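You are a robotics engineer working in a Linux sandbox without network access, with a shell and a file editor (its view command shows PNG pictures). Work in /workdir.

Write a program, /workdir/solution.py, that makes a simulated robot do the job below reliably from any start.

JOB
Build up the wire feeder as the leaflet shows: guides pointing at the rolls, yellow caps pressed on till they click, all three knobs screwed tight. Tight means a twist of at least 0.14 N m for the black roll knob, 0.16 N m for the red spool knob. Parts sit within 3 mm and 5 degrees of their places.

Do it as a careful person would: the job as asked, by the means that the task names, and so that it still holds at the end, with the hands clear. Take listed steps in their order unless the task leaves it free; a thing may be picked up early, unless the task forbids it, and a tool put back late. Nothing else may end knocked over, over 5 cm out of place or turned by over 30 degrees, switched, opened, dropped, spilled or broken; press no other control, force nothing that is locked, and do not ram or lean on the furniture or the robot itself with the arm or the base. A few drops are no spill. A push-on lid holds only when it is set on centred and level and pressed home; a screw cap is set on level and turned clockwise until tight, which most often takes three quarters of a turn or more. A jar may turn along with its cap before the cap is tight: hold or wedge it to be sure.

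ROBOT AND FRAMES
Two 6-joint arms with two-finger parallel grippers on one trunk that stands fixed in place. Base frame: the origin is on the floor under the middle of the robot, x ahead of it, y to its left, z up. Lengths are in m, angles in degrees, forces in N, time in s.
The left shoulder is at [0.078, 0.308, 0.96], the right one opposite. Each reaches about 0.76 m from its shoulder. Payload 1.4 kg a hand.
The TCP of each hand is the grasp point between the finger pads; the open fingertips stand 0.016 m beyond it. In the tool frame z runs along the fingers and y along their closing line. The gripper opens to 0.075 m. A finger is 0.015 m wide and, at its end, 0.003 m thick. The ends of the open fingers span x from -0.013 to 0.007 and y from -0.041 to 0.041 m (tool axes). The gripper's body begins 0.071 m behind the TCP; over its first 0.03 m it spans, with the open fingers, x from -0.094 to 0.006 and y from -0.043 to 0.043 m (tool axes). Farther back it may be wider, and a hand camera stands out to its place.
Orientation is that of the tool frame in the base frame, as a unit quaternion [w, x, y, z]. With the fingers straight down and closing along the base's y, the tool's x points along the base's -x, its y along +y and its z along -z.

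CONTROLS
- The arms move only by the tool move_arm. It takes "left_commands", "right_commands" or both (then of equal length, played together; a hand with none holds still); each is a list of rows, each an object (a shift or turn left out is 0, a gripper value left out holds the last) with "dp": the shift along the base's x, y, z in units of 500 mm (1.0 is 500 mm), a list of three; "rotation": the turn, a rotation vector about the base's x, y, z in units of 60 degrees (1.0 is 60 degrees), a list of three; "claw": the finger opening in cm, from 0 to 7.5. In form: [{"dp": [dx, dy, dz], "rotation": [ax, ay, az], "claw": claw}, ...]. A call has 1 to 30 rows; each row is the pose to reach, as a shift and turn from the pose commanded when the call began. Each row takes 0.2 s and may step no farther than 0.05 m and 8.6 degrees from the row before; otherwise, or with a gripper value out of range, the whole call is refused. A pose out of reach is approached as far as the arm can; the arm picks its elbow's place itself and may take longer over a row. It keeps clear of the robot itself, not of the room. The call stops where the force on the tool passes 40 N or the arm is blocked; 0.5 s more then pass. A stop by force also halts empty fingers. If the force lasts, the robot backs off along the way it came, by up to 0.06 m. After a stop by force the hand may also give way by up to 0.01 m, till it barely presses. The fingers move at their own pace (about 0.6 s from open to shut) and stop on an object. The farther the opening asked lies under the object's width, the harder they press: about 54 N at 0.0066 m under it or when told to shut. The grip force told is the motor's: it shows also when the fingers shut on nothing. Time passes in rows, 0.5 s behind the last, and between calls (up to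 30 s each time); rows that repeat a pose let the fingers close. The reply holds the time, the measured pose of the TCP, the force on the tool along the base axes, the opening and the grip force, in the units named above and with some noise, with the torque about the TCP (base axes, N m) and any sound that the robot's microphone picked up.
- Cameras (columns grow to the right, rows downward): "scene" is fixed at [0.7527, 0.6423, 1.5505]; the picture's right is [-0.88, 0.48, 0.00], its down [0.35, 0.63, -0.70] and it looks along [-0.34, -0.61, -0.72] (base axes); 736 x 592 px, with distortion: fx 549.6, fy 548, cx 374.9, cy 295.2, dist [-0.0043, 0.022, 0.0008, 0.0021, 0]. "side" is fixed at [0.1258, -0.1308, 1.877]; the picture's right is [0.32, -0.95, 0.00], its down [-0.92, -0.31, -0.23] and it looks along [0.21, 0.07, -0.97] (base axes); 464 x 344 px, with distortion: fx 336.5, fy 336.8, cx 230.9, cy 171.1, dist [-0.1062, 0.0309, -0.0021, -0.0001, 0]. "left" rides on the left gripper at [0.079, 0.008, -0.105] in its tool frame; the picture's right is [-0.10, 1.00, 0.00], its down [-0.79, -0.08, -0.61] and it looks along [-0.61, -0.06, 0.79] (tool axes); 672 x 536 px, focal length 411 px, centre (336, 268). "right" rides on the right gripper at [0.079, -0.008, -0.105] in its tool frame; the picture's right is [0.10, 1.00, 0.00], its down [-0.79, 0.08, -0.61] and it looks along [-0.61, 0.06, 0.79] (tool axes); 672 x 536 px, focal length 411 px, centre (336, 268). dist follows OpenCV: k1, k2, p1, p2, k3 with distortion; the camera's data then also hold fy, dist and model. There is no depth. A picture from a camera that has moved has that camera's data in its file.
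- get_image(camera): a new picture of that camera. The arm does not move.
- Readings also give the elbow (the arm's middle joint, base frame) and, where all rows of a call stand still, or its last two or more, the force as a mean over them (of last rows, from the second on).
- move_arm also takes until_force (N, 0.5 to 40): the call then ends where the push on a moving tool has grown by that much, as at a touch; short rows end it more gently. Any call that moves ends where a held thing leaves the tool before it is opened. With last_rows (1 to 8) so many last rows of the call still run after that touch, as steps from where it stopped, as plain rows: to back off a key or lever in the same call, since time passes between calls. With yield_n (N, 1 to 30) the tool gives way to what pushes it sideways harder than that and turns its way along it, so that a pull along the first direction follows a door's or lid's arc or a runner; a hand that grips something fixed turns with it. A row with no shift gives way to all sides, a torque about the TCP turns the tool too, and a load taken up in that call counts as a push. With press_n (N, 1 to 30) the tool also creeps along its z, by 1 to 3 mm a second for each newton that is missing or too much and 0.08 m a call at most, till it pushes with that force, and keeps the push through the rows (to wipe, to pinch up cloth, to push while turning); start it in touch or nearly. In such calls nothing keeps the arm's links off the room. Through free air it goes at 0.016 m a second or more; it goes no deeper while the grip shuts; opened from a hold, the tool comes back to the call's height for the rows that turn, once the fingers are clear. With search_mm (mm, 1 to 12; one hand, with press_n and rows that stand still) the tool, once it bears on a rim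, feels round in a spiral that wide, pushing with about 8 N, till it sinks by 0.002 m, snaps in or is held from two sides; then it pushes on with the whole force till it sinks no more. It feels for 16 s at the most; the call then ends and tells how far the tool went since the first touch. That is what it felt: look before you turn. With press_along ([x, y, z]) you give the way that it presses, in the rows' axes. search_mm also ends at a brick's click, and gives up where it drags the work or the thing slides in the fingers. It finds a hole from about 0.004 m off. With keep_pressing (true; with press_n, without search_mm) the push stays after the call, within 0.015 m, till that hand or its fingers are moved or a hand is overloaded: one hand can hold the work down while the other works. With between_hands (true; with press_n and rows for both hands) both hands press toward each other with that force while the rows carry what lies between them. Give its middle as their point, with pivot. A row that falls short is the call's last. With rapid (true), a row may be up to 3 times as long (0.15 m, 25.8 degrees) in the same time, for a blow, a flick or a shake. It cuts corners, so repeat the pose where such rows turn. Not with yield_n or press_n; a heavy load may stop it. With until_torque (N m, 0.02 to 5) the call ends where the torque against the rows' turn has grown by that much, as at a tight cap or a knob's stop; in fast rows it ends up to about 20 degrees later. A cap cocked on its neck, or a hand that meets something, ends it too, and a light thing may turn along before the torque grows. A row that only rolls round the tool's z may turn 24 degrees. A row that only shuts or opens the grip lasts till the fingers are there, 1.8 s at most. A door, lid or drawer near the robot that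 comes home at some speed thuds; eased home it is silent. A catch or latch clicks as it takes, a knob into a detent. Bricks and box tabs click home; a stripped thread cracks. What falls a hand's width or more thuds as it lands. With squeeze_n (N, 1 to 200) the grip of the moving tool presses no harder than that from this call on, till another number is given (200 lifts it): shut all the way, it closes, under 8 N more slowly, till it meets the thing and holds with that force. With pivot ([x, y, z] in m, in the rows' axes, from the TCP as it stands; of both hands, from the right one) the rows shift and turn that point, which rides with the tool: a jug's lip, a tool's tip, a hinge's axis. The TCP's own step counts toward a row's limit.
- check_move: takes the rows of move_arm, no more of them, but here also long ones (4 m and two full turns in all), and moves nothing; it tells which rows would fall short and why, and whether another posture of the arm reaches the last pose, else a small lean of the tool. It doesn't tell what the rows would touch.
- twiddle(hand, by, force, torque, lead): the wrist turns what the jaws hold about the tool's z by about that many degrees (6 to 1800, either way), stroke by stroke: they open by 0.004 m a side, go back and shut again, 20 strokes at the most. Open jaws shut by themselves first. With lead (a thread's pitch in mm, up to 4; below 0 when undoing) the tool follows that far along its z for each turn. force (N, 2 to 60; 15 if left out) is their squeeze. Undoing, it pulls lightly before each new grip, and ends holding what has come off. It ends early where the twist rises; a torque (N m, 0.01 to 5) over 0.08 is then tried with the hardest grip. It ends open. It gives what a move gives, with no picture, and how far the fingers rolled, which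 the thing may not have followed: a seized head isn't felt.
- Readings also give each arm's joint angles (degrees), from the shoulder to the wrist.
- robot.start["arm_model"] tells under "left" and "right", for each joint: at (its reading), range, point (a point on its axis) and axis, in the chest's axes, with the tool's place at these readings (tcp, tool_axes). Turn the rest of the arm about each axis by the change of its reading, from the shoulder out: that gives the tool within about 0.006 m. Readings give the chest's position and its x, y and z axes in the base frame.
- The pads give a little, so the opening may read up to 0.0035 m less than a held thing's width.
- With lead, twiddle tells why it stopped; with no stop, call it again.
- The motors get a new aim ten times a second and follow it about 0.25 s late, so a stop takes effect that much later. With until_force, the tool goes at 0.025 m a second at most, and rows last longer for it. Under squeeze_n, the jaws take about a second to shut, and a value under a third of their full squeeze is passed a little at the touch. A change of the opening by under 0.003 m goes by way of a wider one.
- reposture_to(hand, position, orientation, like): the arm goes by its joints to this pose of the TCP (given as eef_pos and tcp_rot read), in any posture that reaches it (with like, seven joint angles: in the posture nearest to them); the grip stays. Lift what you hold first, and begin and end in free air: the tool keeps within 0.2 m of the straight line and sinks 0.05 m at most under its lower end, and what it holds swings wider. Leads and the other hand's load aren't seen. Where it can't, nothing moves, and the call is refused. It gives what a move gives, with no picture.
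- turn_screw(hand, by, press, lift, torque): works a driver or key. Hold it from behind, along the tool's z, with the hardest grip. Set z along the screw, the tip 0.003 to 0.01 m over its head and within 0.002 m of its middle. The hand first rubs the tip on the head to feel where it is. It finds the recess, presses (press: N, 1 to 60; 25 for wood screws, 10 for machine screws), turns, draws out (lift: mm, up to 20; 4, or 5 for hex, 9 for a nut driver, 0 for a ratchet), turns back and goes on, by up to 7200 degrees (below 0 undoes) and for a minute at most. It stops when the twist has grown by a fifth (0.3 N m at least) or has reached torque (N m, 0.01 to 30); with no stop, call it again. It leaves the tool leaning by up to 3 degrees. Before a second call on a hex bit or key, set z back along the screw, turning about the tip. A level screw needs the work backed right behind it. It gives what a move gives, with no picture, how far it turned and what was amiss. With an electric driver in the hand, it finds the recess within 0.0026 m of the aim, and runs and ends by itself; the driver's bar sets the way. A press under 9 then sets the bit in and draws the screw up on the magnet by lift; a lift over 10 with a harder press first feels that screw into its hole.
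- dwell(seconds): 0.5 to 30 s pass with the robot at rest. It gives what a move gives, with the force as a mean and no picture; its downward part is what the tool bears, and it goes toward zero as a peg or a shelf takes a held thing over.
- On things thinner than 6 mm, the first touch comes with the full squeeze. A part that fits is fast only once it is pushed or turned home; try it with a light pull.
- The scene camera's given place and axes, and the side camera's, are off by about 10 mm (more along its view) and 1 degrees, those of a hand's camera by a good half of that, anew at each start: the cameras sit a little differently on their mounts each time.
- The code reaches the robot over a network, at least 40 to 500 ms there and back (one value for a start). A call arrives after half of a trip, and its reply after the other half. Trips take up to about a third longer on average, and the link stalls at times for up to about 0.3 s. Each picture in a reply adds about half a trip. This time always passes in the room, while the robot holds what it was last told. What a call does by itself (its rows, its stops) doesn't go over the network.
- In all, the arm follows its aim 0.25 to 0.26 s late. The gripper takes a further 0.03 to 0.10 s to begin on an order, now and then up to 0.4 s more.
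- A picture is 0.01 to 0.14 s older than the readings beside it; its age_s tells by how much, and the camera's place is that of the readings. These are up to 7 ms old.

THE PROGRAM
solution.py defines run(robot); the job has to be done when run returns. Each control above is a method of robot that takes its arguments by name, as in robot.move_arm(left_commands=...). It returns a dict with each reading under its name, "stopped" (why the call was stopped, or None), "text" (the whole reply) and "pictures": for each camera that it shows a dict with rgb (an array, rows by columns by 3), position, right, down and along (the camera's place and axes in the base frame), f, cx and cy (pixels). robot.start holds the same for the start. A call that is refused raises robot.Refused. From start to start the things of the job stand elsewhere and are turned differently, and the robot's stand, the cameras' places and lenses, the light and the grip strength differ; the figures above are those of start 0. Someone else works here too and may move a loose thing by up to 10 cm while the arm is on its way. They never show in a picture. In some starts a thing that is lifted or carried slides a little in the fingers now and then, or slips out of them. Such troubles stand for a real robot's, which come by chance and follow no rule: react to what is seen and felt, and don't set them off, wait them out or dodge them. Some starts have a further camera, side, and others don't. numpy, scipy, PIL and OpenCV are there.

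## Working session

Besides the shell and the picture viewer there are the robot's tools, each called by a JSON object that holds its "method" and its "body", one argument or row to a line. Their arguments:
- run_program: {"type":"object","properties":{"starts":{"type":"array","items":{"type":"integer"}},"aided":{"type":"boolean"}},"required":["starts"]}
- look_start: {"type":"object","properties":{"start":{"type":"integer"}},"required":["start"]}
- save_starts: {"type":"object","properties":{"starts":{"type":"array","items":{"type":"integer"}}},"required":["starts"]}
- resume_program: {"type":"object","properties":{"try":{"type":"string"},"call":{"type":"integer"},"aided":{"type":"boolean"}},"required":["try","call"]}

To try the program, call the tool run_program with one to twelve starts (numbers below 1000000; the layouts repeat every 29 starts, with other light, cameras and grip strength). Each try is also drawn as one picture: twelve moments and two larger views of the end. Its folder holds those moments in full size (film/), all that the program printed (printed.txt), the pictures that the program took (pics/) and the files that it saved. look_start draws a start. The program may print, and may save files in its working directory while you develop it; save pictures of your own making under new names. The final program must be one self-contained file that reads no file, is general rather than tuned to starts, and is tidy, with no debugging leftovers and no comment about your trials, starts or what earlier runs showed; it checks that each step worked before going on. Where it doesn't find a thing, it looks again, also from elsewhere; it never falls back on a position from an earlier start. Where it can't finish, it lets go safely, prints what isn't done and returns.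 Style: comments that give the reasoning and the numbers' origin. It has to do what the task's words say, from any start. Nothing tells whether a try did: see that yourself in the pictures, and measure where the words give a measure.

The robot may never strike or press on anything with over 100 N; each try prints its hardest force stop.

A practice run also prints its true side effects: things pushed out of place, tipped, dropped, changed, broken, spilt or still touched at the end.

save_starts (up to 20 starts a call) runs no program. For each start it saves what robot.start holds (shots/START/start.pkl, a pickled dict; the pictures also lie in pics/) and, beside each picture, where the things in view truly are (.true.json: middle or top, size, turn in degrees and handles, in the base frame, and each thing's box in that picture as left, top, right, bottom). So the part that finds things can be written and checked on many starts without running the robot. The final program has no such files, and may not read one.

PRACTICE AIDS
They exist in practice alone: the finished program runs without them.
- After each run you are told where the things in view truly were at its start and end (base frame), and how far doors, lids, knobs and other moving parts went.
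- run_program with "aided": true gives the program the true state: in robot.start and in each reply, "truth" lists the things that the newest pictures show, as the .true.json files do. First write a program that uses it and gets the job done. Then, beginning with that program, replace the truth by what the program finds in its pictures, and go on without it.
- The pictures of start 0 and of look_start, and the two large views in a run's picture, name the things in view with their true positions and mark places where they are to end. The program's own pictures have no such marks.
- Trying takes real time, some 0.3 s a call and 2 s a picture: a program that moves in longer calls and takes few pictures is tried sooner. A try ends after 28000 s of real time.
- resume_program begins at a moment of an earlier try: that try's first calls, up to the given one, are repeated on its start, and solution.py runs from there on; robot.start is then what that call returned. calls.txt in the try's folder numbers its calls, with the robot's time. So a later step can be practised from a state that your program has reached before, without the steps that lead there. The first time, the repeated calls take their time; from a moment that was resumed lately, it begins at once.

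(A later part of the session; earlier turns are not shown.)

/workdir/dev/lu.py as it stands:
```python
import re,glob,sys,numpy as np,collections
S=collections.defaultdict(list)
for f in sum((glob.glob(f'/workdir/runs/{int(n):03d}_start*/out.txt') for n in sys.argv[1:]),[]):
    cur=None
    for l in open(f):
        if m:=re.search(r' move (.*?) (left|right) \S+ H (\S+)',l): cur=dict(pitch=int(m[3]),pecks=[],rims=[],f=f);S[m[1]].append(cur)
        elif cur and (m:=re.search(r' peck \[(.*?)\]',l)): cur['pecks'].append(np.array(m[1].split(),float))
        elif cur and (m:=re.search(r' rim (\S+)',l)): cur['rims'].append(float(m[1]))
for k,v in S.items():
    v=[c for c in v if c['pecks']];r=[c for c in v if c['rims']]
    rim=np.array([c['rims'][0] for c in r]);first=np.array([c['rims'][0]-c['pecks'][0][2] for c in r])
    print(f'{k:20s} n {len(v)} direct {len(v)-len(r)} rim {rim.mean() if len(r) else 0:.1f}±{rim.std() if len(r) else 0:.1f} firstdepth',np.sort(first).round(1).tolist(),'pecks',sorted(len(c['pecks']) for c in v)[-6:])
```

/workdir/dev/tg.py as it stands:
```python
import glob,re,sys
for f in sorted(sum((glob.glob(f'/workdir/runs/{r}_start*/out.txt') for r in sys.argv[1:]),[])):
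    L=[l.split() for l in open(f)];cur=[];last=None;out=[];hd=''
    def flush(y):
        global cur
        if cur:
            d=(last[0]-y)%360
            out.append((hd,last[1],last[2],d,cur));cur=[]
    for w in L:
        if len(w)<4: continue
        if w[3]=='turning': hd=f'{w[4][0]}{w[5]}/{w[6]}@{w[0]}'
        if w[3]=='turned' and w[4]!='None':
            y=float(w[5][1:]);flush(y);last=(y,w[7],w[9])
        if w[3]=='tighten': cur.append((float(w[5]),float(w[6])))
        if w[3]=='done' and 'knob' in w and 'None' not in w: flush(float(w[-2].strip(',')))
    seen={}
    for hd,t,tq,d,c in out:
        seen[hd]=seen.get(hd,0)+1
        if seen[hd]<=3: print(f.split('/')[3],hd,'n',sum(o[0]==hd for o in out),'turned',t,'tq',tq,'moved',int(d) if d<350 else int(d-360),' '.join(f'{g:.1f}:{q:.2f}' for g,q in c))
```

{"method": "run_program", "body": {
  "starts": [10,97,53,82,40,1012,1013,37,44,1001,1002,1003],
  "aided": true
}}

```text
start 10: the program ran to its end; ended at 2150 s after 1025 calls; force stops 0; side effects: none; picture: runs/025_start10/film.png
truly, at the start (base frame, m): white inlet guide middle [0.22, 0.324, 0.756], turned -84.0 degrees; green middle guide middle [0.18, 0.51, 0.756], turned -179.0 degrees; brass outlet guide middle [0.476, 0.144, 0.756], turned -124.0 degrees; brass pinion middle [0.655, 0.213, 0.75], turned 53.0 degrees; grey drive gear middle [0.218, 0.458, 0.75], turned 77.0 degrees; steel feed roll middle [0.261, 0.588, 0.746], turned 25.0 degrees; red pressure arm middle [0.381, 0.578, 0.752], turned 114.0 degrees; grey drive gear middle [0.498, 0.475, 0.75], turned -153.0 degrees; steel feed roll middle [0.724, 0.256, 0.746], turned -122.0 degrees; red pressure arm middle [0.595, 0.115, 0.752],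 turned -103.0 degrees; blue wire spool middle [0.205, 0.737, 0.762], turned -155.0 degrees; black roll knob middle [0.098, 0.462, 0.751], turned 17.0 degrees; yellow pivot cap middle [0.066, 0.609, 0.748], turned -132.0 degrees; black roll knob middle [0.681, 0.141, 0.751], turned 29.0 degrees; yellow pivot cap middle [0.525, 0.049, 0.748], turned -86.0 degrees; red spool knob middle [0.726, 0.062, 0.75], turned -115.0 degrees
truly, at the end (base frame, m): white inlet guide middle [0.401, 0.36, 0.798], turned -45.0 degrees; green middle guide middle [0.455, 0.307, 0.798], turned 132.0 degrees; brass outlet guide middle [0.508, 0.253, 0.798], turned -46.0 degrees; brass pinion middle [0.432, 0.283, 0.792], turned 45.0 degrees; grey drive gear middle [0.418, 0.321, 0.792], turned 58.0 degrees; steel feed roll middle [0.418, 0.321, 0.796], turned -50.0 degrees; red pressure arm middle [0.445, 0.348, 0.794], turned -45.0 degrees; grey drive gear middle [0.469, 0.27, 0.792], turned 160.0 degrees; steel feed roll middle [0.469, 0.27, 0.796], turned -118.0 degrees; red pressure arm middle [0.496, 0.296, 0.794], turned -45.0 degrees; blue wire spool middle [0.363, 0.445, 0.807], turned -180.0 degrees; black roll knob middle [0.47, 0.27, 0.813], turned -44.0 degrees; yellow pivot cap middle [0.439, 0.37, 0.816], turned 153.0 degrees; black roll knob middle [0.419, 0.321, 0.813], turned 30.0 degrees; yellow pivot cap middle [0.49, 0.319, 0.816], turned -56.0 degrees; red spool knob middle [0.363, 0.445, 0.84], turned -45.0 degrees
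The wire feeder is built up.
fitted 16 real 2088 cpu 155

start 97: the program ran to its end; ended at 2542 s after 1158 calls; force stops 0; side effects: none; picture: runs/025_start97/film.png
truly, at the start (base frame, m): white inlet guide middle [0.22, 0.324, 0.756], turned -84.0 degrees; green middle guide middle [0.18, 0.51, 0.756], turned -179.0 degrees; brass outlet guide middle [0.476, 0.144, 0.756], turned -124.0 degrees; brass pinion middle [0.655, 0.213, 0.75], turned 53.0 degrees; grey drive gear middle [0.218, 0.458, 0.75], turned 77.0 degrees; steel feed roll middle [0.261, 0.588, 0.746], turned 25.0 degrees; red pressure arm middle [0.381, 0.578, 0.752], turned 114.0 degrees; grey drive gear middle [0.498, 0.475, 0.75], turned -153.0 degrees; steel feed roll middle [0.724, 0.256, 0.746], turned -122.0 degrees; red pressure arm middle [0.595, 0.115, 0.752], turned -103.0 degrees; blue wire spool middle [0.205, 0.737, 0.762], turned -155.0 degrees; black roll knob middle [0.098, 0.462, 0.751], turned 17.0 degrees; yellow pivot cap middle [0.066, 0.609, 0.748], turned -132.0 degrees; black roll knob middle [0.681, 0.141, 0.751], turned 29.0 degrees; yellow pivot cap middle [0.525, 0.049, 0.748], turned -86.0 degrees; red spool knob middle [0.726, 0.062, 0.75], turned -115.0 degrees
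truly, at the end (base frame, m): white inlet guide middle [0.401, 0.36, 0.798], turned -44.0 degrees; green middle guide middle [0.455, 0.307, 0.798], turned 134.0 degrees; brass outlet guide middle [0.508, 0.253, 0.798], turned -45.0 degrees; brass pinion middle [0.432, 0.283, 0.792], turned 45.0 degrees; grey drive gear middle [0.469, 0.27, 0.792], turned 36.0 degrees; steel feed roll middle [0.418, 0.321, 0.796], turned -51.0 degrees; red pressure arm middle [0.445, 0.348, 0.794], turned -45.0 degrees; grey drive gear middle [0.418, 0.321, 0.792], turned 167.0 degrees; steel feed roll middle [0.469, 0.27, 0.796], turned 178.0 degrees; red pressure arm middle [0.496, 0.296, 0.794], turned -45.0 degrees; blue wire spool middle [0.363, 0.444, 0.807], turned 165.0 degrees; black roll knob middle [0.47, 0.27, 0.813], turned -105.0 degrees; yellow pivot cap middle [0.439, 0.37, 0.816], turned 153.0 degrees; black roll knob middle [0.419, 0.321, 0.813], turned 29.0 degrees; yellow pivot cap middle [0.49, 0.319, 0.816], turned -56.0 degrees; red spool knob middle [0.363, 0.445, 0.84], turned -90.0 degrees
black roll knob: the arm was stopped on its way
red pressure arm: the part is not found within reach
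yellow pivot cap: the part is not found within reach
yellow pivot cap: the part is not found within reach
The wire feeder is built up.
fitted 16 real 2471 cpu 291

start 53: the program ran to its end; ended at 2599 s after 1209 calls; force stops 0; side effects: none; picture: runs/025_start53/film.png
truly, at the start (base frame, m): white inlet guide middle [0.394, -0.01, 0.756], turned -105.0 degrees; green middle guide middle [0.456, 0.196, 0.756], turned 58.0 degrees; brass outlet guide middle [0.419, -0.404, 0.756], turned 26.0 degrees; brass pinion middle [0.423, -0.321, 0.75], turned -173.0 degrees; grey drive gear middle [0.664, 0.104, 0.75], turned -92.0 degrees; steel feed roll middle [0.559, 0.264, 0.746], turned -135.0 degrees; red pressure arm middle [0.392, 0.285, 0.752], turned 97.0 degrees; grey drive gear middle [0.669, -0.548, 0.75], turned 61.0 degrees; steel feed roll middle [0.494, -0.362, 0.746], turned 140.0 degrees; red pressure arm middle [0.619, -0.331, 0.752], turned 37.0 degrees; blue wire spool middle [0.738, 0.267, 0.762], turned -120.0 degrees; black roll knob middle [0.495, 0.318, 0.751], turned 141.0 degrees; yellow pivot cap middle [0.399, 0.353, 0.748], turned 77.0 degrees; black roll knob middle [0.588, -0.437, 0.751], turned 9.0 degrees; yellow pivot cap middle [0.456, -0.459, 0.748], turned 33.0 degrees; red spool knob middle [0.727, -0.369, 0.75], turned -72.0 degrees
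truly, at the end (base frame, m): white inlet guide middle [0.539, -0.079, 0.798], turned -90.0 degrees; green middle guide middle [0.538, -0.155, 0.798], turned 90.0 degrees; brass outlet guide middle [0.539, -0.231, 0.798], turned -90.0 degrees; brass pinion middle [0.505, -0.155, 0.792], turned -180.0 degrees; grey drive gear middle [0.523, -0.119, 0.792], turned -135.0 degrees; steel feed roll middle [0.523, -0.191, 0.796], turned 147.0 degrees; red pressure arm middle [0.56, -0.119, 0.794], turned -90.0 degrees; grey drive gear middle [0.523, -0.191, 0.792], turned 124.0 degrees; steel feed roll middle [0.523, -0.119, 0.796], turned 153.0 degrees; red pressure arm middle [0.56, -0.191, 0.794], turned -90.0 degrees; blue wire spool middle [0.571, 0.008, 0.807], turned -121.0 degrees; black roll knob middle [0.523, -0.191, 0.813], turned 63.0 degrees; yellow pivot cap middle [0.572, -0.171, 0.816], turned -12.0 degrees; black roll knob middle [0.523, -0.119, 0.813], turned 37.0 degrees; yellow pivot cap middle [0.572, -0.099, 0.816], turned 73.0 degrees; red spool knob middle [0.571, 0.008, 0.84], turned -13.0 degrees
brass outlet guide: the part has left the fingers
The wire feeder is built up.
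fitted 16 real 2602 cpu 225

start 82: the program ran to its end; ended at 2890 s after 1151 calls; force stops 0; side effects: none; picture: runs/025_start82/film.png
truly, at the start (base frame, m): white inlet guide middle [0.394, -0.01, 0.756], turned -105.0 degrees; green middle guide middle [0.456, 0.196, 0.756], turned 58.0 degrees; brass outlet guide middle [0.419, -0.404, 0.756], turned 26.0 degrees; brass pinion middle [0.423, -0.321, 0.75], turned -173.0 degrees; grey drive gear middle [0.664, 0.104, 0.75], turned -92.0 degrees; steel feed roll middle [0.559, 0.264, 0.746], turned -135.0 degrees; red pressure arm middle [0.392, 0.285, 0.752], turned 97.0 degrees; grey drive gear middle [0.669, -0.548, 0.75], turned 61.0 degrees; steel feed roll middle [0.494, -0.362, 0.746], turned 140.0 degrees; red pressure arm middle [0.619, -0.331, 0.752], turned 37.0 degrees; blue wire spool middle [0.738, 0.267, 0.762], turned -120.0 degrees; black roll knob middle [0.495, 0.318, 0.751], turned 141.0 degrees; yellow pivot cap middle [0.399, 0.353, 0.748], turned 77.0 degrees; black roll knob middle [0.588, -0.437, 0.751], turned 9.0 degrees; yellow pivot cap middle [0.456, -0.459, 0.748], turned 33.0 degrees; red spool knob middle [0.727, -0.369, 0.75], turned -72.0 degrees
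truly, at the end (base frame, m): white inlet guide middle [0.539, -0.079, 0.798], turned -91.0 degrees; green middle guide middle [0.538, -0.154, 0.798], turned 90.0 degrees; brass outlet guide middle [0.538, -0.231, 0.798], turned -91.0 degrees; brass pinion middle [0.505, -0.155, 0.792], turned -180.0 degrees; grey drive gear middle [0.523, -0.191, 0.792], turned -136.0 degrees; steel feed roll middle [0.523, -0.191, 0.796], turned 151.0 degrees; red pressure arm middle [0.561, -0.119, 0.794], turned -90.0 degrees; grey drive gear middle [0.523, -0.119, 0.792], turned 56.0 degrees; steel feed roll middle [0.523, -0.119, 0.796], turned 155.0 degrees; red pressure arm middle [0.56, -0.191, 0.794], turned -90.0 degrees; blue wire spool middle [0.571, 0.008, 0.807], turned -134.0 degrees; black roll knob middle [0.523, -0.191, 0.813], turned 54.0 degrees; yellow pivot cap middle [0.572, -0.171, 0.816], turned -12.0 degrees; black roll knob middle [0.523, -0.119, 0.813], turned 37.0 degrees; yellow pivot cap middle [0.572, -0.099, 0.816], turned 76.0 degrees; red spool knob middle [0.571, 0.008, 0.84], turned -15.0 degrees
The wire feeder is built up.
fitted 16 real 2568 cpu 207

start 40: the program ran to its end; ended at 2029 s after 971 calls; force stops 0; side effects: none; picture: runs/025_start40/film.png
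truly, at the start (base frame, m): white inlet guide middle [0.335, 0.216, 0.756], turned 38.0 degrees; green middle guide middle [0.475, 0.333, 0.756], turned 84.0 degrees; brass outlet guide middle [0.351, -0.146, 0.756], turned 126.0 degrees; brass pinion middle [0.334, -0.034, 0.75], turned 176.0 degrees; grey drive gear middle [0.292, 0.128, 0.75], turned 51.0 degrees; steel feed roll middle [0.425, 0.312, 0.746], turned -73.0 degrees; red pressure arm middle [0.554, 0.304, 0.752], turned 61.0 degrees; grey drive gear middle [0.595, -0.027, 0.75], turned 129.0 degrees; steel feed roll middle [0.387, -0.327, 0.746], turned 48.0 degrees; red pressure arm middle [0.345, -0.236, 0.752], turned 48.0 degrees; blue wire spool middle [0.586, 0.48, 0.762], turned 125.0 degrees; black roll knob middle [0.361, 0.417, 0.751], turned 28.0 degrees; yellow pivot cap middle [0.412, 0.457, 0.748], turned -173.0 degrees; black roll knob middle [0.462, -0.274, 0.751], turned 57.0 degrees; yellow pivot cap middle [0.313, -0.38, 0.748], turned 175.0 degrees; red spool knob middle [0.552, -0.309, 0.75], turned -164.0 degrees
truly, at the end (base frame, m): white inlet guide middle [0.438, 0.071, 0.798], turned -90.0 degrees; green middle guide middle [0.438, -0.005, 0.798], turned 90.0 degrees; brass outlet guide middle [0.439, -0.081, 0.798], turned -90.0 degrees; brass pinion middle [0.405, -0.005, 0.792], turned 180.0 degrees; grey drive gear middle [0.423, 0.031, 0.792], turned 13.0 degrees; steel feed roll middle [0.422, 0.031, 0.796], turned -134.0 degrees; red pressure arm middle [0.46, 0.032, 0.794], turned -91.0 degrees; grey drive gear middle [0.423, -0.041, 0.792], turned 131.0 degrees; steel feed roll middle [0.423, -0.041, 0.796], turned 63.0 degrees; red pressure arm middle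 [0.46, -0.041, 0.794], turned -90.0 degrees; blue wire spool middle [0.471, 0.158, 0.807], turned 75.0 degrees; black roll knob middle [0.423, 0.031, 0.813], turned -33.0 degrees; yellow pivot cap middle [0.472, 0.051, 0.816], turned 130.0 degrees; black roll knob middle [0.423, -0.041, 0.813], turned 100.0 degrees; yellow pivot cap middle [0.472, -0.021, 0.816], turned -124.0 degrees; red spool knob middle [0.471, 0.158, 0.84], turned -75.0 degrees
brass pinion: the part is not found within reach
The wire feeder is built up.
fitted 16 real 2045 cpu 147

start 1012: the program ran to its end; ended at 2064 s after 999 calls; force stops 0; side effects: none; picture: runs/025_start1012/film.png
truly, at the start (base frame, m): white inlet guide middle [0.305, 0.208, 0.756], turned -111.0 degrees; green middle guide middle [0.413, 0.307, 0.756], turned 29.0 degrees; brass outlet guide middle [0.326, -0.263, 0.756], turned -5.0 degrees; brass pinion middle [0.564, -0.352, 0.75], turned 21.0 degrees; grey drive gear middle [0.446, 0.148, 0.75], turned 101.0 degrees; steel feed roll middle [0.525, 0.11, 0.746], turned -86.0 degrees; red pressure arm middle [0.297, -0.007, 0.752], turned 162.0 degrees; grey drive gear middle [0.365, -0.323, 0.75], turned -133.0 degrees; steel feed roll middle [0.413, -0.396, 0.746], turned -100.0 degrees; red pressure arm middle [0.337, -0.204, 0.752], turned -175.0 degrees; blue wire spool middle [0.655, 0.3, 0.762], turned -118.0 degrees; black roll knob middle [0.504, 0.33, 0.751], turned -15.0 degrees; yellow pivot cap middle [0.415, 0.424, 0.748], turned -69.0 degrees; black roll knob middle [0.375, -0.495, 0.751], turned -43.0 degrees; yellow pivot cap middle [0.292, -0.446, 0.748], turned -1.0 degrees; red spool knob middle [0.7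, -0.353, 0.75], turned -83.0 degrees
truly, at the end (base frame, m): white inlet guide middle [0.438, -0.079, 0.798], turned -90.0 degrees; green middle guide middle [0.438, -0.155, 0.798], turned -91.0 degrees; brass outlet guide middle [0.439, -0.231, 0.798], turned -90.0 degrees; brass pinion middle [0.405, -0.155, 0.792], turned 0.0 degrees; grey drive gear middle [0.423, -0.191, 0.792], turned 68.0 degrees; steel feed roll middle [0.423, -0.191, 0.796], turned -131.0 degrees; red pressure arm middle [0.46, -0.191, 0.794], turned -90.0 degrees; grey drive gear middle [0.423, -0.119, 0.792], turned -42.0 degrees; steel feed roll middle [0.423, -0.12, 0.796], turned -98.0 degrees; red pressure arm middle [0.461, -0.119, 0.794], turned -91.0 degrees; blue wire spool middle [0.471, 0.008, 0.807], turned -135.0 degrees; black roll knob middle [0.423, -0.191, 0.813], turned -62.0 degrees; yellow pivot cap middle [0.472, -0.171, 0.816], turned -129.0 degrees; black roll knob middle [0.423, -0.119, 0.813], turned 34.0 degrees; yellow pivot cap middle [0.472, -0.099, 0.816], turned 74.0 degrees; red spool knob middle [0.471, 0.008, 0.84], turned -15.0 degrees
The wire feeder is built up.
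fitted 16 real 2096 cpu 164

start 1013: the program ran to its end; ended at 2458 s after 1098 calls; force stops 0; side effects: none; picture: runs/025_start1013/film.png
truly, at the start (base frame, m): white inlet guide middle [0.464, 0.136, 0.756], turned -138.0 degrees; green middle guide middle [0.405, 0.089, 0.756], turned -25.0 degrees; brass outlet guide middle [0.411, -0.207, 0.756], turned -72.0 degrees; brass pinion middle [0.391, -0.418, 0.75], turned -88.0 degrees; grey drive gear middle [0.409, 0.014, 0.75], turned 124.0 degrees; steel feed roll middle [0.557, 0.21, 0.746], turned -156.0 degrees; red pressure arm middle [0.644, 0.135, 0.752], turned 52.0 degrees; grey drive gear middle [0.521, -0.315, 0.75], turned -26.0 degrees; steel feed roll middle [0.467, -0.472, 0.746], turned 40.0 degrees; red pressure arm middle [0.619, -0.354, 0.752], turned 18.0 degrees; blue wire spool middle [0.747, 0.266, 0.762], turned 66.0 degrees; black roll knob middle [0.483, 0.239, 0.751], turned -31.0 degrees; yellow pivot cap middle [0.585, 0.31, 0.748], turned 152.0 degrees; black roll knob middle [0.498, -0.541, 0.751], turned -97.0 degrees; yellow pivot cap middle [0.481, -0.395, 0.748], turned 122.0 degrees; red spool knob middle [0.731, -0.472, 0.75], turned 108.0 degrees
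truly, at the end (base frame, m): white inlet guide middle [0.539, -0.079, 0.798], turned -90.0 degrees; green middle guide middle [0.538, -0.155, 0.798], turned -90.0 degrees; brass outlet guide middle [0.538, -0.231, 0.798], turned -91.0 degrees; brass pinion middle [0.506, -0.155, 0.792], turned -90.0 degrees; grey drive gear middle [0.523, -0.119, 0.792], turned 78.0 degrees; steel feed roll middle [0.522, -0.191, 0.796], turned 128.0 degrees; red pressure arm middle [0.56, -0.191, 0.794], turned -90.0 degrees; grey drive gear middle [0.523, -0.191, 0.792], turned -1.0 degrees; steel feed roll middle [0.523, -0.119, 0.796], turned 71.0 degrees; red pressure arm middle [0.56, -0.119, 0.794], turned -90.0 degrees; blue wire spool middle [0.571, 0.008, 0.807], turned 75.0 degrees; black roll knob middle [0.523, -0.191, 0.813], turned -84.0 degrees; yellow pivot cap middle [0.572, -0.171, 0.816], turned 91.0 degrees; black roll knob middle [0.523, -0.119, 0.813], turned -53.0 degrees; yellow pivot cap middle [0.572, -0.099, 0.816], turned 156.0 degrees; red spool knob middle [0.571, 0.008, 0.84], turned -180.0 degrees
The wire feeder is built up.
fitted 16 real 2346 cpu 215

start 37: the program ran to its end; ended at 2235 s after 932 calls; force stops 0; side effects: none; picture: runs/025_start37/film.png
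truly, at the start (base frame, m): white inlet guide middle [0.377, 0.218, 0.756], turned -153.0 degrees; green middle guide middle [0.526, 0.278, 0.756], turned -97.0 degrees; brass outlet guide middle [0.434, -0.179, 0.756], turned -79.0 degrees; brass pinion middle [0.564, -0.281, 0.75], turned 168.0 degrees; grey drive gear middle [0.638, 0.126, 0.75], turned -31.0 degrees; steel feed roll middle [0.486, 0.481, 0.746], turned 41.0 degrees; red pressure arm middle [0.375, 0.12, 0.752], turned 43.0 degrees; grey drive gear middle [0.367, -0.087, 0.75], turned -40.0 degrees; steel feed roll middle [0.403, -0.257, 0.746], turned 58.0 degrees; red pressure arm middle [0.66, -0.395, 0.752], turned -159.0 degrees; blue wire spool middle [0.673, 0.374, 0.762], turned -139.0 degrees; black roll knob middle [0.562, 0.474, 0.751], turned -180.0 degrees; yellow pivot cap middle [0.438, 0.413, 0.748], turned 149.0 degrees; black roll knob middle [0.442, -0.31, 0.751], turned -85.0 degrees; yellow pivot cap middle [0.391, -0.311, 0.748], turned 31.0 degrees; red spool knob middle [0.602, -0.2, 0.75], turned -165.0 degrees
truly, at the end (base frame, m): white inlet guide middle [0.488, 0.072, 0.798], turned -90.0 degrees; green middle guide middle [0.489, -0.005, 0.798], turned -90.0 degrees; brass outlet guide middle [0.489, -0.081, 0.798], turned -89.0 degrees; brass pinion middle [0.455, -0.005, 0.792], turned -180.0 degrees; grey drive gear middle [0.473, -0.041, 0.792], turned -17.0 degrees; steel feed roll middle [0.473, 0.032, 0.796], turned -50.0 degrees; red pressure arm middle [0.511, 0.031, 0.794], turned -90.0 degrees; grey drive gear middle [0.473, 0.031, 0.792], turned -10.0 degrees; steel feed roll middle [0.473, -0.041, 0.796], turned 118.0 degrees; red pressure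 arm middle [0.51, -0.041, 0.794], turned -90.0 degrees; blue wire spool middle [0.521, 0.158, 0.807], turned -165.0 degrees; black roll knob middle [0.473, 0.031, 0.813], turned 123.0 degrees; yellow pivot cap middle [0.522, 0.051, 0.816], turned 104.0 degrees; black roll knob middle [0.473, -0.041, 0.813], turned -40.0 degrees; yellow pivot cap middle [0.522, -0.021, 0.816], turned 61.0 degrees; red spool knob middle [0.521, 0.158, 0.84], turned -105.0 degrees
The wire feeder is built up.
fitted 16 real 2148 cpu 128

start 44: the program ran to its end; ended at 1922 s after 973 calls; force stops 0; side effects: none; picture: runs/025_start44/film.png
truly, at the start (base frame, m): white inlet guide middle [0.48, 0.307, 0.756], turned 124.0 degrees; green middle guide middle [0.363, 0.225, 0.756], turned -135.0 degrees; brass outlet guide middle [0.394, -0.227, 0.756], turned -35.0 degrees; brass pinion middle [0.369, -0.046, 0.75], turned 53.0 degrees; grey drive gear middle [0.632, 0.012, 0.75], turned -83.0 degrees; steel feed roll middle [0.613, 0.295, 0.746], turned -88.0 degrees; red pressure arm middle [0.476, 0.231, 0.752], turned 172.0 degrees; grey drive gear middle [0.637, -0.071, 0.75], turned -14.0 degrees; steel feed roll middle [0.393, -0.284, 0.746], turned -95.0 degrees; red pressure arm middle [0.433, -0.399, 0.752], turned -117.0 degrees; blue wire spool middle [0.605, 0.426, 0.762], turned -172.0 degrees; black roll knob middle [0.503, 0.369, 0.751], turned 147.0 degrees; yellow pivot cap middle [0.386, 0.402, 0.748], turned -21.0 degrees; black roll knob middle [0.602, -0.362, 0.751], turned -150.0 degrees; yellow pivot cap middle [0.502, -0.437, 0.748], turned 117.0 degrees; red spool knob middle [0.537, -0.301, 0.75], turned 126.0 degrees
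truly, at the end (base frame, m): white inlet guide middle [0.489, 0.021, 0.798], turned -90.0 degrees; green middle guide middle [0.489, -0.055, 0.798], turned -89.0 degrees; brass outlet guide middle [0.489, -0.131, 0.798], turned -92.0 degrees; brass pinion middle [0.455, -0.055, 0.792], turned 0.0 degrees; grey drive gear middle [0.473, -0.091, 0.792], turned -45.0 degrees; steel feed roll middle [0.473, -0.091, 0.796], turned -105.0 degrees; red pressure arm middle [0.511, -0.091, 0.794], turned -91.0 degrees; grey drive gear middle [0.473, -0.019, 0.792], turned -40.0 degrees; steel feed roll middle [0.473, -0.019, 0.796], turned -105.0 degrees; red pressure arm middle [0.51, -0.018, 0.794], turned -90.0 degrees; blue wire spool middle [0.521, 0.108, 0.807], turned 120.0 degrees; black roll knob middle [0.473, -0.019, 0.813], turned 105.0 degrees; yellow pivot cap middle [0.522, -0.071, 0.816], turned -67.0 degrees; black roll knob middle [0.473, -0.091, 0.813], turned -90.0 degrees; yellow pivot cap middle [0.522, 0.001, 0.816], turned 162.0 degrees; red spool knob middle [0.521, 0.108, 0.84], turned 180.0 degrees
The wire feeder is built up.
fitted 16 real 1900 cpu 129

start 1001: the program ran to its end; ended at 2072 s after 1020 calls; force stops 2, the hardest at 40 N; side effects: none; picture: runs/025_start1001/film.png
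truly, at the start (base frame, m): white inlet guide middle [0.48, 0.307, 0.756], turned 124.0 degrees; green middle guide middle [0.363, 0.225, 0.756], turned -135.0 degrees; brass outlet guide middle [0.394, -0.227, 0.756], turned -35.0 degrees; brass pinion middle [0.369, -0.046, 0.75], turned 53.0 degrees; grey drive gear middle [0.632, 0.012, 0.75], turned -83.0 degrees; steel feed roll middle [0.613, 0.295, 0.746], turned -88.0 degrees; red pressure arm middle [0.476, 0.231, 0.752], turned 172.0 degrees; grey drive gear middle [0.637, -0.071, 0.75], turned -14.0 degrees; steel feed roll middle [0.392, -0.284, 0.746], turned -96.0 degrees; red pressure arm middle [0.433, -0.399, 0.752], turned -117.0 degrees; blue wire spool middle [0.605, 0.425, 0.762], turned -172.0 degrees; black roll knob middle [0.503, 0.369, 0.751], turned 147.0 degrees; yellow pivot cap middle [0.386, 0.402, 0.748], turned -21.0 degrees; black roll knob middle [0.602, -0.362, 0.751], turned -150.0 degrees; yellow pivot cap middle [0.502, -0.437, 0.748], turned 117.0 degrees; red spool knob middle [0.537, -0.302, 0.75], turned 126.0 degrees
truly, at the end (base frame, m): white inlet guide middle [0.488, 0.021, 0.798], turned -90.0 degrees; green middle guide middle [0.489, -0.055, 0.798], turned -90.0 degrees; brass outlet guide middle [0.488, -0.131, 0.798], turned -90.0 degrees; brass pinion middle [0.455, -0.055, 0.792], turned 0.0 degrees; grey drive gear middle [0.473, -0.091, 0.792], turned -82.0 degrees; steel feed roll middle [0.473, -0.091, 0.796], turned -101.0 degrees; red pressure arm middle [0.51, -0.091, 0.794], turned -90.0 degrees; grey drive gear middle [0.473, -0.019, 0.792], turned -30.0 degrees; steel feed roll middle [0.473, -0.019, 0.796], turned -95.0 degrees; red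 pressure arm middle [0.51, -0.019, 0.794], turned -90.0 degrees; blue wire spool middle [0.521, 0.108, 0.807], turned 121.0 degrees; black roll knob middle [0.473, -0.019, 0.813], turned 101.0 degrees; yellow pivot cap middle [0.522, -0.071, 0.816], turned -70.0 degrees; black roll knob middle [0.473, -0.091, 0.813], turned -141.0 degrees; yellow pivot cap middle [0.522, 0.001, 0.816], turned 162.0 degrees; red spool knob middle [0.521, 0.108, 0.84], turned -165.0 degrees
grey drive gear: the part has left the fingers
black roll knob: the part is not found within reach
The wire feeder is built up.
fitted 16 real 2026 cpu 134

start 1002: the program ran to its end; ended at 2209 s after 1010 calls; force stops 0; side effects: none; picture: runs/025_start1002/film.png
truly, at the start (base frame, m): white inlet guide middle [0.345, 0.222, 0.756], turned -4.0 degrees; green middle guide middle [0.427, 0.348, 0.756], turned -180.0 degrees; brass outlet guide middle [0.363, -0.295, 0.756], turned -10.0 degrees; brass pinion middle [0.369, -0.214, 0.75], turned 47.0 degrees; grey drive gear middle [0.377, 0.109, 0.75], turned 102.0 degrees; steel feed roll middle [0.47, 0.269, 0.746], turned -57.0 degrees; red pressure arm middle [0.367, -0.001, 0.752], turned -24.0 degrees; grey drive gear middle [0.731, -0.438, 0.75], turned -154.0 degrees; steel feed roll middle [0.376, -0.361, 0.746], turned -10.0 degrees; red pressure arm middle [0.359, -0.136, 0.752], turned 117.0 degrees; blue wire spool middle [0.615, 0.333, 0.762], turned 151.0 degrees; black roll knob middle [0.484, 0.325, 0.751], turned 161.0 degrees; yellow pivot cap middle [0.346, 0.304, 0.748], turned -90.0 degrees; black roll knob middle [0.46, -0.425, 0.751], turned 40.0 degrees; yellow pivot cap middle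 [0.347, -0.436, 0.748], turned 79.0 degrees; red spool knob middle [0.556, -0.424, 0.75], turned 179.0 degrees
truly, at the end (base frame, m): white inlet guide middle [0.488, -0.028, 0.798], turned -90.0 degrees; green middle guide middle [0.489, -0.105, 0.798], turned 91.0 degrees; brass outlet guide middle [0.488, -0.181, 0.798], turned -90.0 degrees; brass pinion middle [0.455, -0.105, 0.792], turned 90.0 degrees; grey drive gear middle [0.473, -0.069, 0.792], turned 121.0 degrees; steel feed roll middle [0.473, -0.141, 0.796], turned -86.0 degrees; red pressure arm middle [0.51, -0.069, 0.794], turned -90.0 degrees; grey drive gear middle [0.473, -0.141, 0.792], turned -70.0 degrees; steel feed roll middle [0.473, -0.069, 0.796], turned 4.0 degrees; red pressure arm middle [0.51, -0.14, 0.794], turned -90.0 degrees; blue wire spool middle [0.521, 0.058, 0.807], turned 121.0 degrees; black roll knob middle [0.473, -0.141, 0.813], turned 133.0 degrees; yellow pivot cap middle [0.522, -0.121, 0.816], turned 177.0 degrees; black roll knob middle [0.473, -0.069, 0.813], turned 98.0 degrees; yellow pivot cap middle [0.522, -0.049, 0.816], turned 139.0 degrees; red spool knob middle [0.521, 0.058, 0.84], turned -120.0 degrees
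The wire feeder is built up.
fitted 16 real 2222 cpu 173

start 1003: the program ran to its end; ended at 2174 s after 1071 calls; force stops 0; side effects: none; picture: runs/025_start1003/film.png
truly, at the start (base frame, m): white inlet guide middle [0.383, -0.002, 0.756], turned -98.0 degrees; green middle guide middle [0.385, 0.118, 0.756], turned -71.0 degrees; brass outlet guide middle [0.413, -0.335, 0.756], turned -144.0 degrees; brass pinion middle [0.493, -0.314, 0.75], turned 67.0 degrees; grey drive gear middle [0.672, -0.081, 0.75], turned 28.0 degrees; steel feed roll middle [0.433, 0.183, 0.746], turned 48.0 degrees; red pressure arm middle [0.477, 0.42, 0.752], turned -134.0 degrees; grey drive gear middle [0.668, -0.437, 0.75], turned -139.0 degrees; steel feed roll middle [0.484, -0.388, 0.746], turned 105.0 degrees; red pressure arm middle [0.377, -0.247, 0.752], turned -25.0 degrees; blue wire spool middle [0.539, 0.197, 0.762], turned 78.0 degrees; black roll knob middle [0.412, 0.307, 0.751], turned -69.0 degrees; yellow pivot cap middle [0.364, 0.189, 0.748], turned 43.0 degrees; black roll knob middle [0.455, -0.527, 0.751], turned 89.0 degrees; yellow pivot cap middle [0.536, -0.522, 0.748], turned -166.0 degrees; red spool knob middle [0.424, -0.422, 0.75], turned 58.0 degrees
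truly, at the end (base frame, m): white inlet guide middle [0.488, -0.079, 0.798], turned -90.0 degrees; green middle guide middle [0.488, -0.155, 0.798], turned -91.0 degrees; brass outlet guide middle [0.488, -0.231, 0.798], turned -90.0 degrees; brass pinion middle [0.455, -0.155, 0.792], turned 90.0 degrees; grey drive gear middle [0.473, -0.191, 0.792], turned 49.0 degrees; steel feed roll middle [0.474, -0.19, 0.796], turned 20.0 degrees; red pressure arm middle [0.51, -0.19, 0.794], turned -90.0 degrees; grey drive gear middle [0.473, -0.119, 0.792], turned -135.0 degrees; steel feed roll middle [0.473, -0.118, 0.796], turned 121.0 degrees; red pressure arm middle [0.51, -0.119, 0.794], turned -90.0 degrees; blue wire spool middle [0.521, 0.008, 0.807], turned 75.0 degrees; black roll knob middle [0.473, -0.191, 0.813], turned 150.0 degrees; yellow pivot cap middle [0.522, -0.171, 0.816], turned 1.0 degrees; black roll knob middle [0.473, -0.119, 0.813], turned 162.0 degrees; yellow pivot cap middle [0.522, -0.099, 0.816], turned -120.0 degrees; red spool knob middle [0.521, 0.008, 0.84], turned 120.0 degrees
grey drive gear: the part has left the fingers
grey drive gear: the part is not found within reach
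The wire feeder is built up.
fitted 16 real 2107 cpu 146
```

```bash
cd /workdir/runs; for s in 97 1001 40 1003; do echo "== $s"; grep -n -B3 -A1 -E "^[a-z].*: the|!! .*(stop|force|block|OOR|refused)" 025_start$s/out.txt | cut -c1-230 | head -70; done
```

```text
== 97
6-234s c126 p28 stock 17 ('yellow pivot cap', 1)
7-234s c126 p28 move white inlet guide right 4.13 A 50 14.00 [217.6 325.2 754.6] [429.2 163.0 737.0]
8-240s c127 p28 tight route -2.87
9:244s c128 p28 !! move_arm  None OOR
10-250s c133 p29 close 0 0.59 [-0.1 -0.4 1.3 -0.4 0.1 -2.1]
--
230-1085s c522 p71 on seat black roll knob 0.63 138 [0.3 -0.3 1.4 0.1 0.3 -1.5]
231-1085s c522 p71 done black roll knob ([0.419, 0.321, 0.813], 29.0, 0)
232-1085s c522 p71 move black roll knob left 6.85 A -35 26.00 [97.5 462.2 751.6] [240.6 534.4 737.1]
233:1100s c524 p71 !! move_arm  None OOR
234:1105s c527 p71 !! move_arm  None OOR
235:black roll knob: the arm was stopped on its way
236-1106s c528 p71 move black roll knob left 7.31 A -35 26.00 [97.5 462.2 751.6] [304.8 245.5 737.1]
237:1116s c531 p71 !! refused reposture_to it found no way there; nothing moved
238:1118s c532 p71 !! move_arm  None OOR
239-1118s c534 p72 close 0 0.68 [0.3 2.8 -3.0 0.1 -0.0 0.3]
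--
330-1536s c729 p84 align 0.77 390 [0.4 -0.1 1.3]
331-1536s c729 p84 on seat red pressure arm 0.83 559 [-0.1 -0.5 -0.3 -0.7 -0.5 0.6]
332-1536s c729 p84 done red pressure arm ([0.445, 0.348, 0.794], -45.0, 0)
333:red pressure arm: the part is not found within reach
334-1567s c746 p88 move red pressure arm left 2.79 H 30 58.00 [606.6 108.3 747.5] [504.3 302.5 779.1]
--
398-1736s c825 p101 tracked 0.00
399-1744s c829 p102 tracked 0.00
400-1754s c833 p103 tracked 0.00
401:yellow pivot cap: the part is not found within reach
402-1763s c837 p104 move yellow pivot cap right 14.83 A -95 16.00 [413.7 -419.4 745.7] [408.9 151.8 743.9]
--
419-1952s c894 p117 tracked 0.00
420-1963s c899 p118 tracked 0.00
421-1973s c903 p119 tracked 0.00
422:yellow pivot cap: the part is not found within reach
423-2014s c922 p123 move yellow pivot cap left 1.78 H 20 16.00 [521.7 45.3 745.3] [490.3 316.8 804.6]
== 1001
82-451s c238 p45 settle [1.2 -0.2 -0.8 -0.0 -0.6 -0.5] True
83-454s c239 p45 settle [-0.2 1.7 -0.3 -0.2 0.2 0.3] False
84-455s c240 p45 shut 21.10 22.00 [-1.5 1.2 -0.1 -0.1 -0.0 0.2]
85:463s c244 p45 !! move_arm stopped in row 12 (right hand): the held thing left the tool; the commanded pose is now the measured one None 
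86:grey drive gear: the part has left the fingers
87-476s c252 p46 move grey drive gear right 4.56 H 35 22.00 [634.0 -63.6 750.2] [473.1 -19.5 780.6]
--
235-1030s c522 p70 done black roll knob ([0.473, -0.019, 0.813], 101.0, 0)
236-1030s c522 p70 move black roll knob right 1.07 H 20 26.00 [602.8 -364.4 749.2] [473.2 -91.5 800.6]
237-1044s c527 p71 tracked 0.00
238:black roll knob: the part is not found within reach
239-1049s c531 p72 move black roll knob right 0.58 H 10 26.00 [519.0 -405.4 750.2] [473.2 -91.5 800.6]
--
423-1717s c852 p107 align 0.94 43 [-0.9 -1.6 -0.8]
424-1717s c852 p107 rim 2.20 [-1.3 -2.7 2.2]
425-1720s c853 p107 peck [0.9 -1.2 -0.1 0.0 0.3 -0.9] F [-2.7 -1.7 2.6] tz -0.02 lead [0.0 2.6 -0.4 0.5 0.1 0.0] true z61 y-166 t1 [0.0 0.0]
426:1722s c854 p107 !! move_arm stopped in row 10 (right hand): the force on the tool passed its limit at 40 N (the readings are from after th None 
427-1723s c855 p107 peck [-0.4 -1.2 0.7 0.2 0.3 0.1] F [-0.6 -2.2 -0.2] tz 0.00 lead [0.0 0.0 0.0 -0.0 -0.0 -0.1] true z61 y-166 t1 [0.2 -0.4]
428-1726s c856 p107 peck [0.7 -0.4 0.0 0.0 0.0 0.0] F [-2.4 -2.6 4.4] tz 0.00 lead [0.0 2.4 -0.0 0.2 0.1 0.1] true z61 y-166 t0 [-0.1 0.0]
429-1728s c857 p107 peck [0.2 -0.7 0.3 0.1 0.0 0.0] F [-2.8 -2.5 3.4] tz 0.00 lead [0.0 2.4 0.1 0.1 -0.0 -0.0] true z61 y-166 t1 [-0.4 -0.8]
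430-1731s c858 p107 peck [-1.1 0.7 -0.4 0.3 -0.2 0.2] F [-3.8 -2.0 4.2] tz -0.04 lead [-0.0 2.6 -0.3 0.1 0.1 0.0] true z61 y-166 t0 [-0.5 -0.1]
431:1733s c859 p107 !! move_arm stopped in row 10 (right hand): the force on the tool passed its limit at 40 N (the readings are from after th None 
432-1734s c860 p107 peck [-0.1 -0.6 0.5 0.1 0.1 -0.2] F [-2.0 -1.2 -0.4] tz -0.01 lead [0.0 0.0 0.0 -0.0 0.0 -0.0] true z61 y-166 t0 [1.0 0.7]
== 40
66-389s c206 p40 done brass outlet guide ([0.439, -0.081, 0.798], -90.0, 0)
67-389s c206 p40 move brass pinion left 1.02 H 5 20.00 [335.4 -34.1 751.0] [407.0 -4.6 781.0]
68-414s c215 p41 tracked 0.00
69:brass pinion: the part is not found within reach
70-440s c228 p43 move brass pinion left 0.98 H 5 20.00 [315.2 55.0 750.5] [407.0 -4.6 781.0]
== 1003
97-406s c235 p48 settle [3.1 -3.1 -0.3 0.1 0.7 -0.2] False
98-407s c236 p48 settle [2.1 -0.7 -0.7 -1.1 0.4 -0.1] False
99-408s c237 p48 shut 20.90 22.00 [1.8 -1.5 -0.4 -1.0 0.3 -0.0]
100:416s c241 p48 !! move_arm stopped in row 12 (right hand): the held thing left the tool; the commanded pose is now the measured one None 
101:grey drive gear: the part has left the fingers
102-426s c249 p49 move grey drive gear right 3.97 A 48 22.00 [675.9 -437.7 751.9] [486.5 -460.7 739.5]
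--
131-513s c288 p56 raked [-73.1 -53.3 0.4] [-73.1 -60.7 0.0]
132-517s c291 p57 move grey drive gear right 2.84 H 25 22.00 [605.6 -132.7 750.8] [474.8 -190.2 781.5]
133-529s c297 p58 tracked 0.00
134:grey drive gear: the part is not found within reach
135-549s c310 p61 move grey drive gear right 4.24 H 25 22.00 [605.1 -135.0 751.1] [474.8 -190.2 781.5]
```

```bash
cd /workdir/dev; grep -h " stock " ../runs/025_*/out.txt; python tg.py 025 | tail -40; python lu.py 025 | tail -20
```

```text
226s c125 p28 stock 16
216s c125 p28 stock 16
233s c125 p28 stock 16
215s c125 p28 stock 16
217s c126 p29 stock 16
230s c125 p28 stock 16
261s c125 p28 stock 16
224s c125 p28 stock 16
211s c125 p28 stock 16
214s c125 p28 stock 16
261s c125 p28 stock 16
234s c126 p28 stock 17 ('yellow pivot cap', 1)
025_start10 l29/10@842s n 1 turned 5.85 tq 0.33 moved 3 1.5:0.33 1.7:0.43 1.9:0.54
025_start10 l29/10@1201s n 1 turned 5.85 tq 0.24 moved 7 1.4:0.30 2.5:0.33 3.6:0.29 4.5:0.32 5.6:0.29 6.4:0.33 6.9:0.42 6.8:0.63
025_start10 l29/10@1868s n 1 turned 5.85 tq 0.31 moved 9 1.3:0.39 2.2:0.33 3.1:0.39 4.1:0.34 5.3:0.39 6.0:0.37 7.0:0.36 7.9:0.44 7.9:0.63
025_start1001 r25/10@747s n 1 turned 5.85 tq 0.47 moved 0 0.6:0.45 1.5:0.50
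025_start1001 r29/10@1094s n 1 turned 5.97 tq 0.46 moved 0 0.5:0.47 1.9:0.49
025_start1001 l21/20@1772s n 1 turned 5.83 tq 0.29 moved 11 1.4:0.30 3.0:0.31 3.7:0.38 4.5:0.39 5.5:0.35 6.4:0.34 7.2:0.35 8.5:0.35 9.3:0.36 10.3:0.35 11.5:0.40 12.3:0.36 12.5:0.61
025_start1002 r29/10@798s n 1 turned 5.85 tq 0.34 moved 5 1.1:0.33 2.2:0.31 3.2:0.30 4.4:0.28 5.3:0.34 5.7:0.45 5.9:0.58
025_start1002 r29/10@1148s n 1 turned 5.85 tq 0.28 moved 9 1.4:0.30 2.6:0.30 3.1:0.31 4.6:0.29 5.2:0.32 6.6:0.32 7.1:0.33 8.2:0.31 8.5:0.46 8.8:0.65
025_start1002 l19/30@1837s n 1 turned 5.87 tq 0.37 moved 4 1.2:0.37 2.3:0.47 2.4:0.79
025_start1003 r29/10@769s n 1 turned 5.85 tq 0.26 moved 8 1.5:0.29 3.0:0.29 3.7:0.32 4.5:0.28 5.6:0.31 6.3:0.29 7.2:0.38 7.3:0.51
025_start1003 r29/10@1137s n 1 turned 5.85 tq 0.27 moved 1 1.1:0.43 1.7:0.42 3.0:0.26 4.5:0.35 5.3:0.36 5.9:0.41 6.7:0.47 7.4:0.57
025_start1003 l19/40@1771s n 1 turned 5.87 tq 0.38 moved 1 0.7:0.92
025_start1012 r29/10@696s n 1 turned 5.85 tq 0.26 moved 9 1.8:0.28 2.5:0.27 3.6:0.31 4.7:0.28 5.6:0.32 6.6:0.31 7.7:0.31 8.4:0.30 9.6:0.30 10.3:0.31 11.6:0.32 12.3:0.33 13.3:0.32 14.1:0.36 15.1:0.43 15.7:0.46 16.4:0.54
025_start1012 r29/10@1096s n 1 turned 5.99 tq 0.45 moved 0 0.5:0.50
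025_start1012 l21/25@1730s n 1 turned 5.83 tq 0.26 moved 13 2.1:0.32 3.4:0.32 3.9:0.31 4.7:0.32 5.5:0.35 6.7:0.30 7.3:0.36 8.5:0.38 9.6:0.36 10.8:0.34 11.8:0.36 12.4:0.36 13.6:0.42 13.7:0.69
025_start1013 r22/15@694s n 1 turned 5.83 tq 0.49 moved -1 0.3:0.53
025_start1013 r29/10@1065s n 1 turned 5.85 tq 0.28 moved 4 1.6:0.31 2.5:0.31 2.6:0.49
025_start1013 l17/50@1997s n 1 turned 5.87 tq 0.38 moved 3 2.3:0.26 2.9:0.62
025_start37 l29/10@794s n 1 turned 5.85 tq 0.30 moved 3 1.4:0.33 2.4:0.40 2.5:0.52
025_start37 r21/20@1141s n 1 turned 5.83 tq 0.29 moved 2 1.2:0.44 1.6:0.52
025_start37 l27/10@1923s n 1 turned 5.83 tq 0.36 moved 4 1.0:0.35 2.2:0.35 3.1:0.37 3.8:0.35 4.5:0.54
025_start40 l29/10@792s n 1 turned 5.85 tq 0.27 moved 6 1.6:0.33 2.7:0.33 3.5:0.29 4.7:0.31 5.6:0.30 6.5:0.33 6.7:0.51
025_start40 r29/10@1104s n 1 turned 5.85 tq 0.28 moved 5 1.4:0.30 2.3:0.30 3.8:0.32 4.0:0.40 4.4:0.54
025_start40 l29/10@1758s n 1 turned 5.85 tq 0.38 moved 3 1.0:0.31 1.7:0.47 1.8:0.63
025_start44 r25/10@695s n 1 turned 5.85 tq 0.41 moved 0 0.3:0.52
025_start44 r29/10@1007s n 1 turned 5.85 tq 0.26 moved 8 1.4:0.29 2.4:0.26 3.8:0.30 4.6:0.32 5.6:0.27 6.7:0.30 7.6:0.31 8.1:0.45 8.4:0.53
025_start44 l21/20@1628s n 1 turned 5.83 tq 0.31 moved 12 1.6:0.32 2.5:0.30 3.9:0.31 4.7:0.35 5.7:0.35 6.2:0.29 6.8:0.34 7.7:0.35 9.1:0.37 10.1:0.38 11.3:0.36 12.2:0.40 12.3:0.67
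025_start53 r23/15@873s n 1 turned 5.83 tq 0.26 moved 9 1.5:0.27 2.4:0.36 3.6:0.31 4.4:0.34 5.4:0.31 6.3:0.31 7.3:0.32 8.5:0.30 9.1:0.35 9.9:0.46 10.6:0.39 12.0:0.42 13.2:0.40 13.8:0.40 14.7:0.42 15.7:0.46 16.4:0.49
025_start53 r29/10@1257s n 1 turned 5.85 tq 0.30 moved 8 1.2:0.35 2.1:0.33 3.4:0.31 4.4:0.34 5.5:0.32 6.4:0.32 7.3:0.38 7.3:0.46 7.6:0.60
025_start53 l17/55@2112s n 1 turned 5.87 tq 0.35 moved 9 2.2:0.35 3.1:0.31 4.5:0.34 5.4:0.38 6.3:0.37 7.2:0.30 8.3:0.37 9.1:0.37 9.6:0.87
025_start82 r23/15@986s n 1 turned 5.83 tq 0.30 moved 8 1.2:0.36 2.5:0.25 3.5:0.29 4.5:0.34 5.7:0.32 6.4:0.31 7.5:0.30 7.8:0.44 8.1:0.53
025_start82 r29/10@1426s n 1 turned 5.85 tq 0.32 moved 3 1.1:0.33 2.2:0.44 2.3:0.49
025_start82 l17/55@2352s n 1 turned 5.87 tq 0.39 moved 6 2.2:0.33 3.1:0.36 3.7:0.34 4.9:0.37 5.5:0.51
025_start97 l29/10@810s n 1 turned 5.85 tq 0.34 moved 5 1.5:0.33 2.5:0.34 3.5:0.31 4.5:0.32 5.0:0.38 5.2:0.53
025_start97 l29/10@1198s n 1 turned 5.85 tq 0.29 moved 9 1.6:0.33 2.8:0.33 3.5:0.30 4.7:0.31 5.2:0.31 6.4:0.33 7.4:0.31 7.8:0.40 7.8:0.52
025_start97 l29/10@2249s n 1 turned 5.85 tq 0.29 moved 8 0.9:0.36 2.0:0.39 3.1:0.39 3.9:0.38 5.0:0.37 6.2:0.34 6.9:0.36 7.5:0.45 7.7:0.66
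white inlet guide    n 12 direct 6 rim -0.0±0.8 firstdepth [-0.2, 0.4, 0.5, 0.7, 0.8, 1.2] pecks [3, 3, 3, 3, 3, 4]
green middle guide   n 12 direct 5 rim -0.2±0.9 firstdepth [0.3, 0.3, 0.7, 1.2, 1.4, 1.4, 2.5] pecks [3, 3, 4, 4, 5, 6]
brass outlet guide   n 12 direct 9 rim -0.1±0.8 firstdepth [-0.7, 1.9, 2.5] pecks [1, 1, 1, 3, 3, 6]
brass pinion         n 12 direct 9 rim 0.3±0.2 firstdepth [0.3, 0.9, 1.0] pecks [1, 1, 1, 3, 3, 7]
grey drive gear      n 24 direct 23 rim 0.1±0.0 firstdepth [1.2] pecks [1, 1, 1, 1, 1, 3]
steel feed roll      n 24 direct 20 rim 0.4±0.1 firstdepth [1.0, 1.2, 1.9, 2.3] pecks [1, 1, 3, 3, 3, 3]
black roll knob      n 24 direct 0 rim 0.6±0.6 firstdepth [-1.8, 0.4, 0.6, 3.1, 3.1, 3.2, 3.3, 3.4, 3.5, 3.5, 3.5, 3.6, 3.6, 3.6, 3.6, 3.7, 3.7, 3.8, 3.8, 3.8, 3.8, 3.9, 3.9, 4.0] pecks [4, 4, 4, 5, 5, 25]
red pressure arm     n 24 direct 12 rim 0.0±0.4 firstdepth [-0.4, 0.0, 0.2, 0.3, 0.4, 0.5, 0.5, 0.6, 0.7, 1.1, 1.2, 2.3] pecks [7, 8, 8, 14, 16, 17]
yellow pivot cap     n 24 direct 22 rim 0.4±0.1 firstdepth [2.2, 2.6] pecks [1, 1, 1, 1, 3, 3]
blue wire spool      n 12 direct 12 rim 0.0±0.0 firstdepth [] pecks [1, 1, 1, 1, 1, 1]
red spool knob       n 12 direct 1 rim 1.4±0.9 firstdepth [0.1, 0.8, 1.6, 3.0, 3.4, 3.6, 3.8, 4.2, 4.3, 4.4, 4.6] pecks [4, 4, 4, 4, 12, 18]
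```

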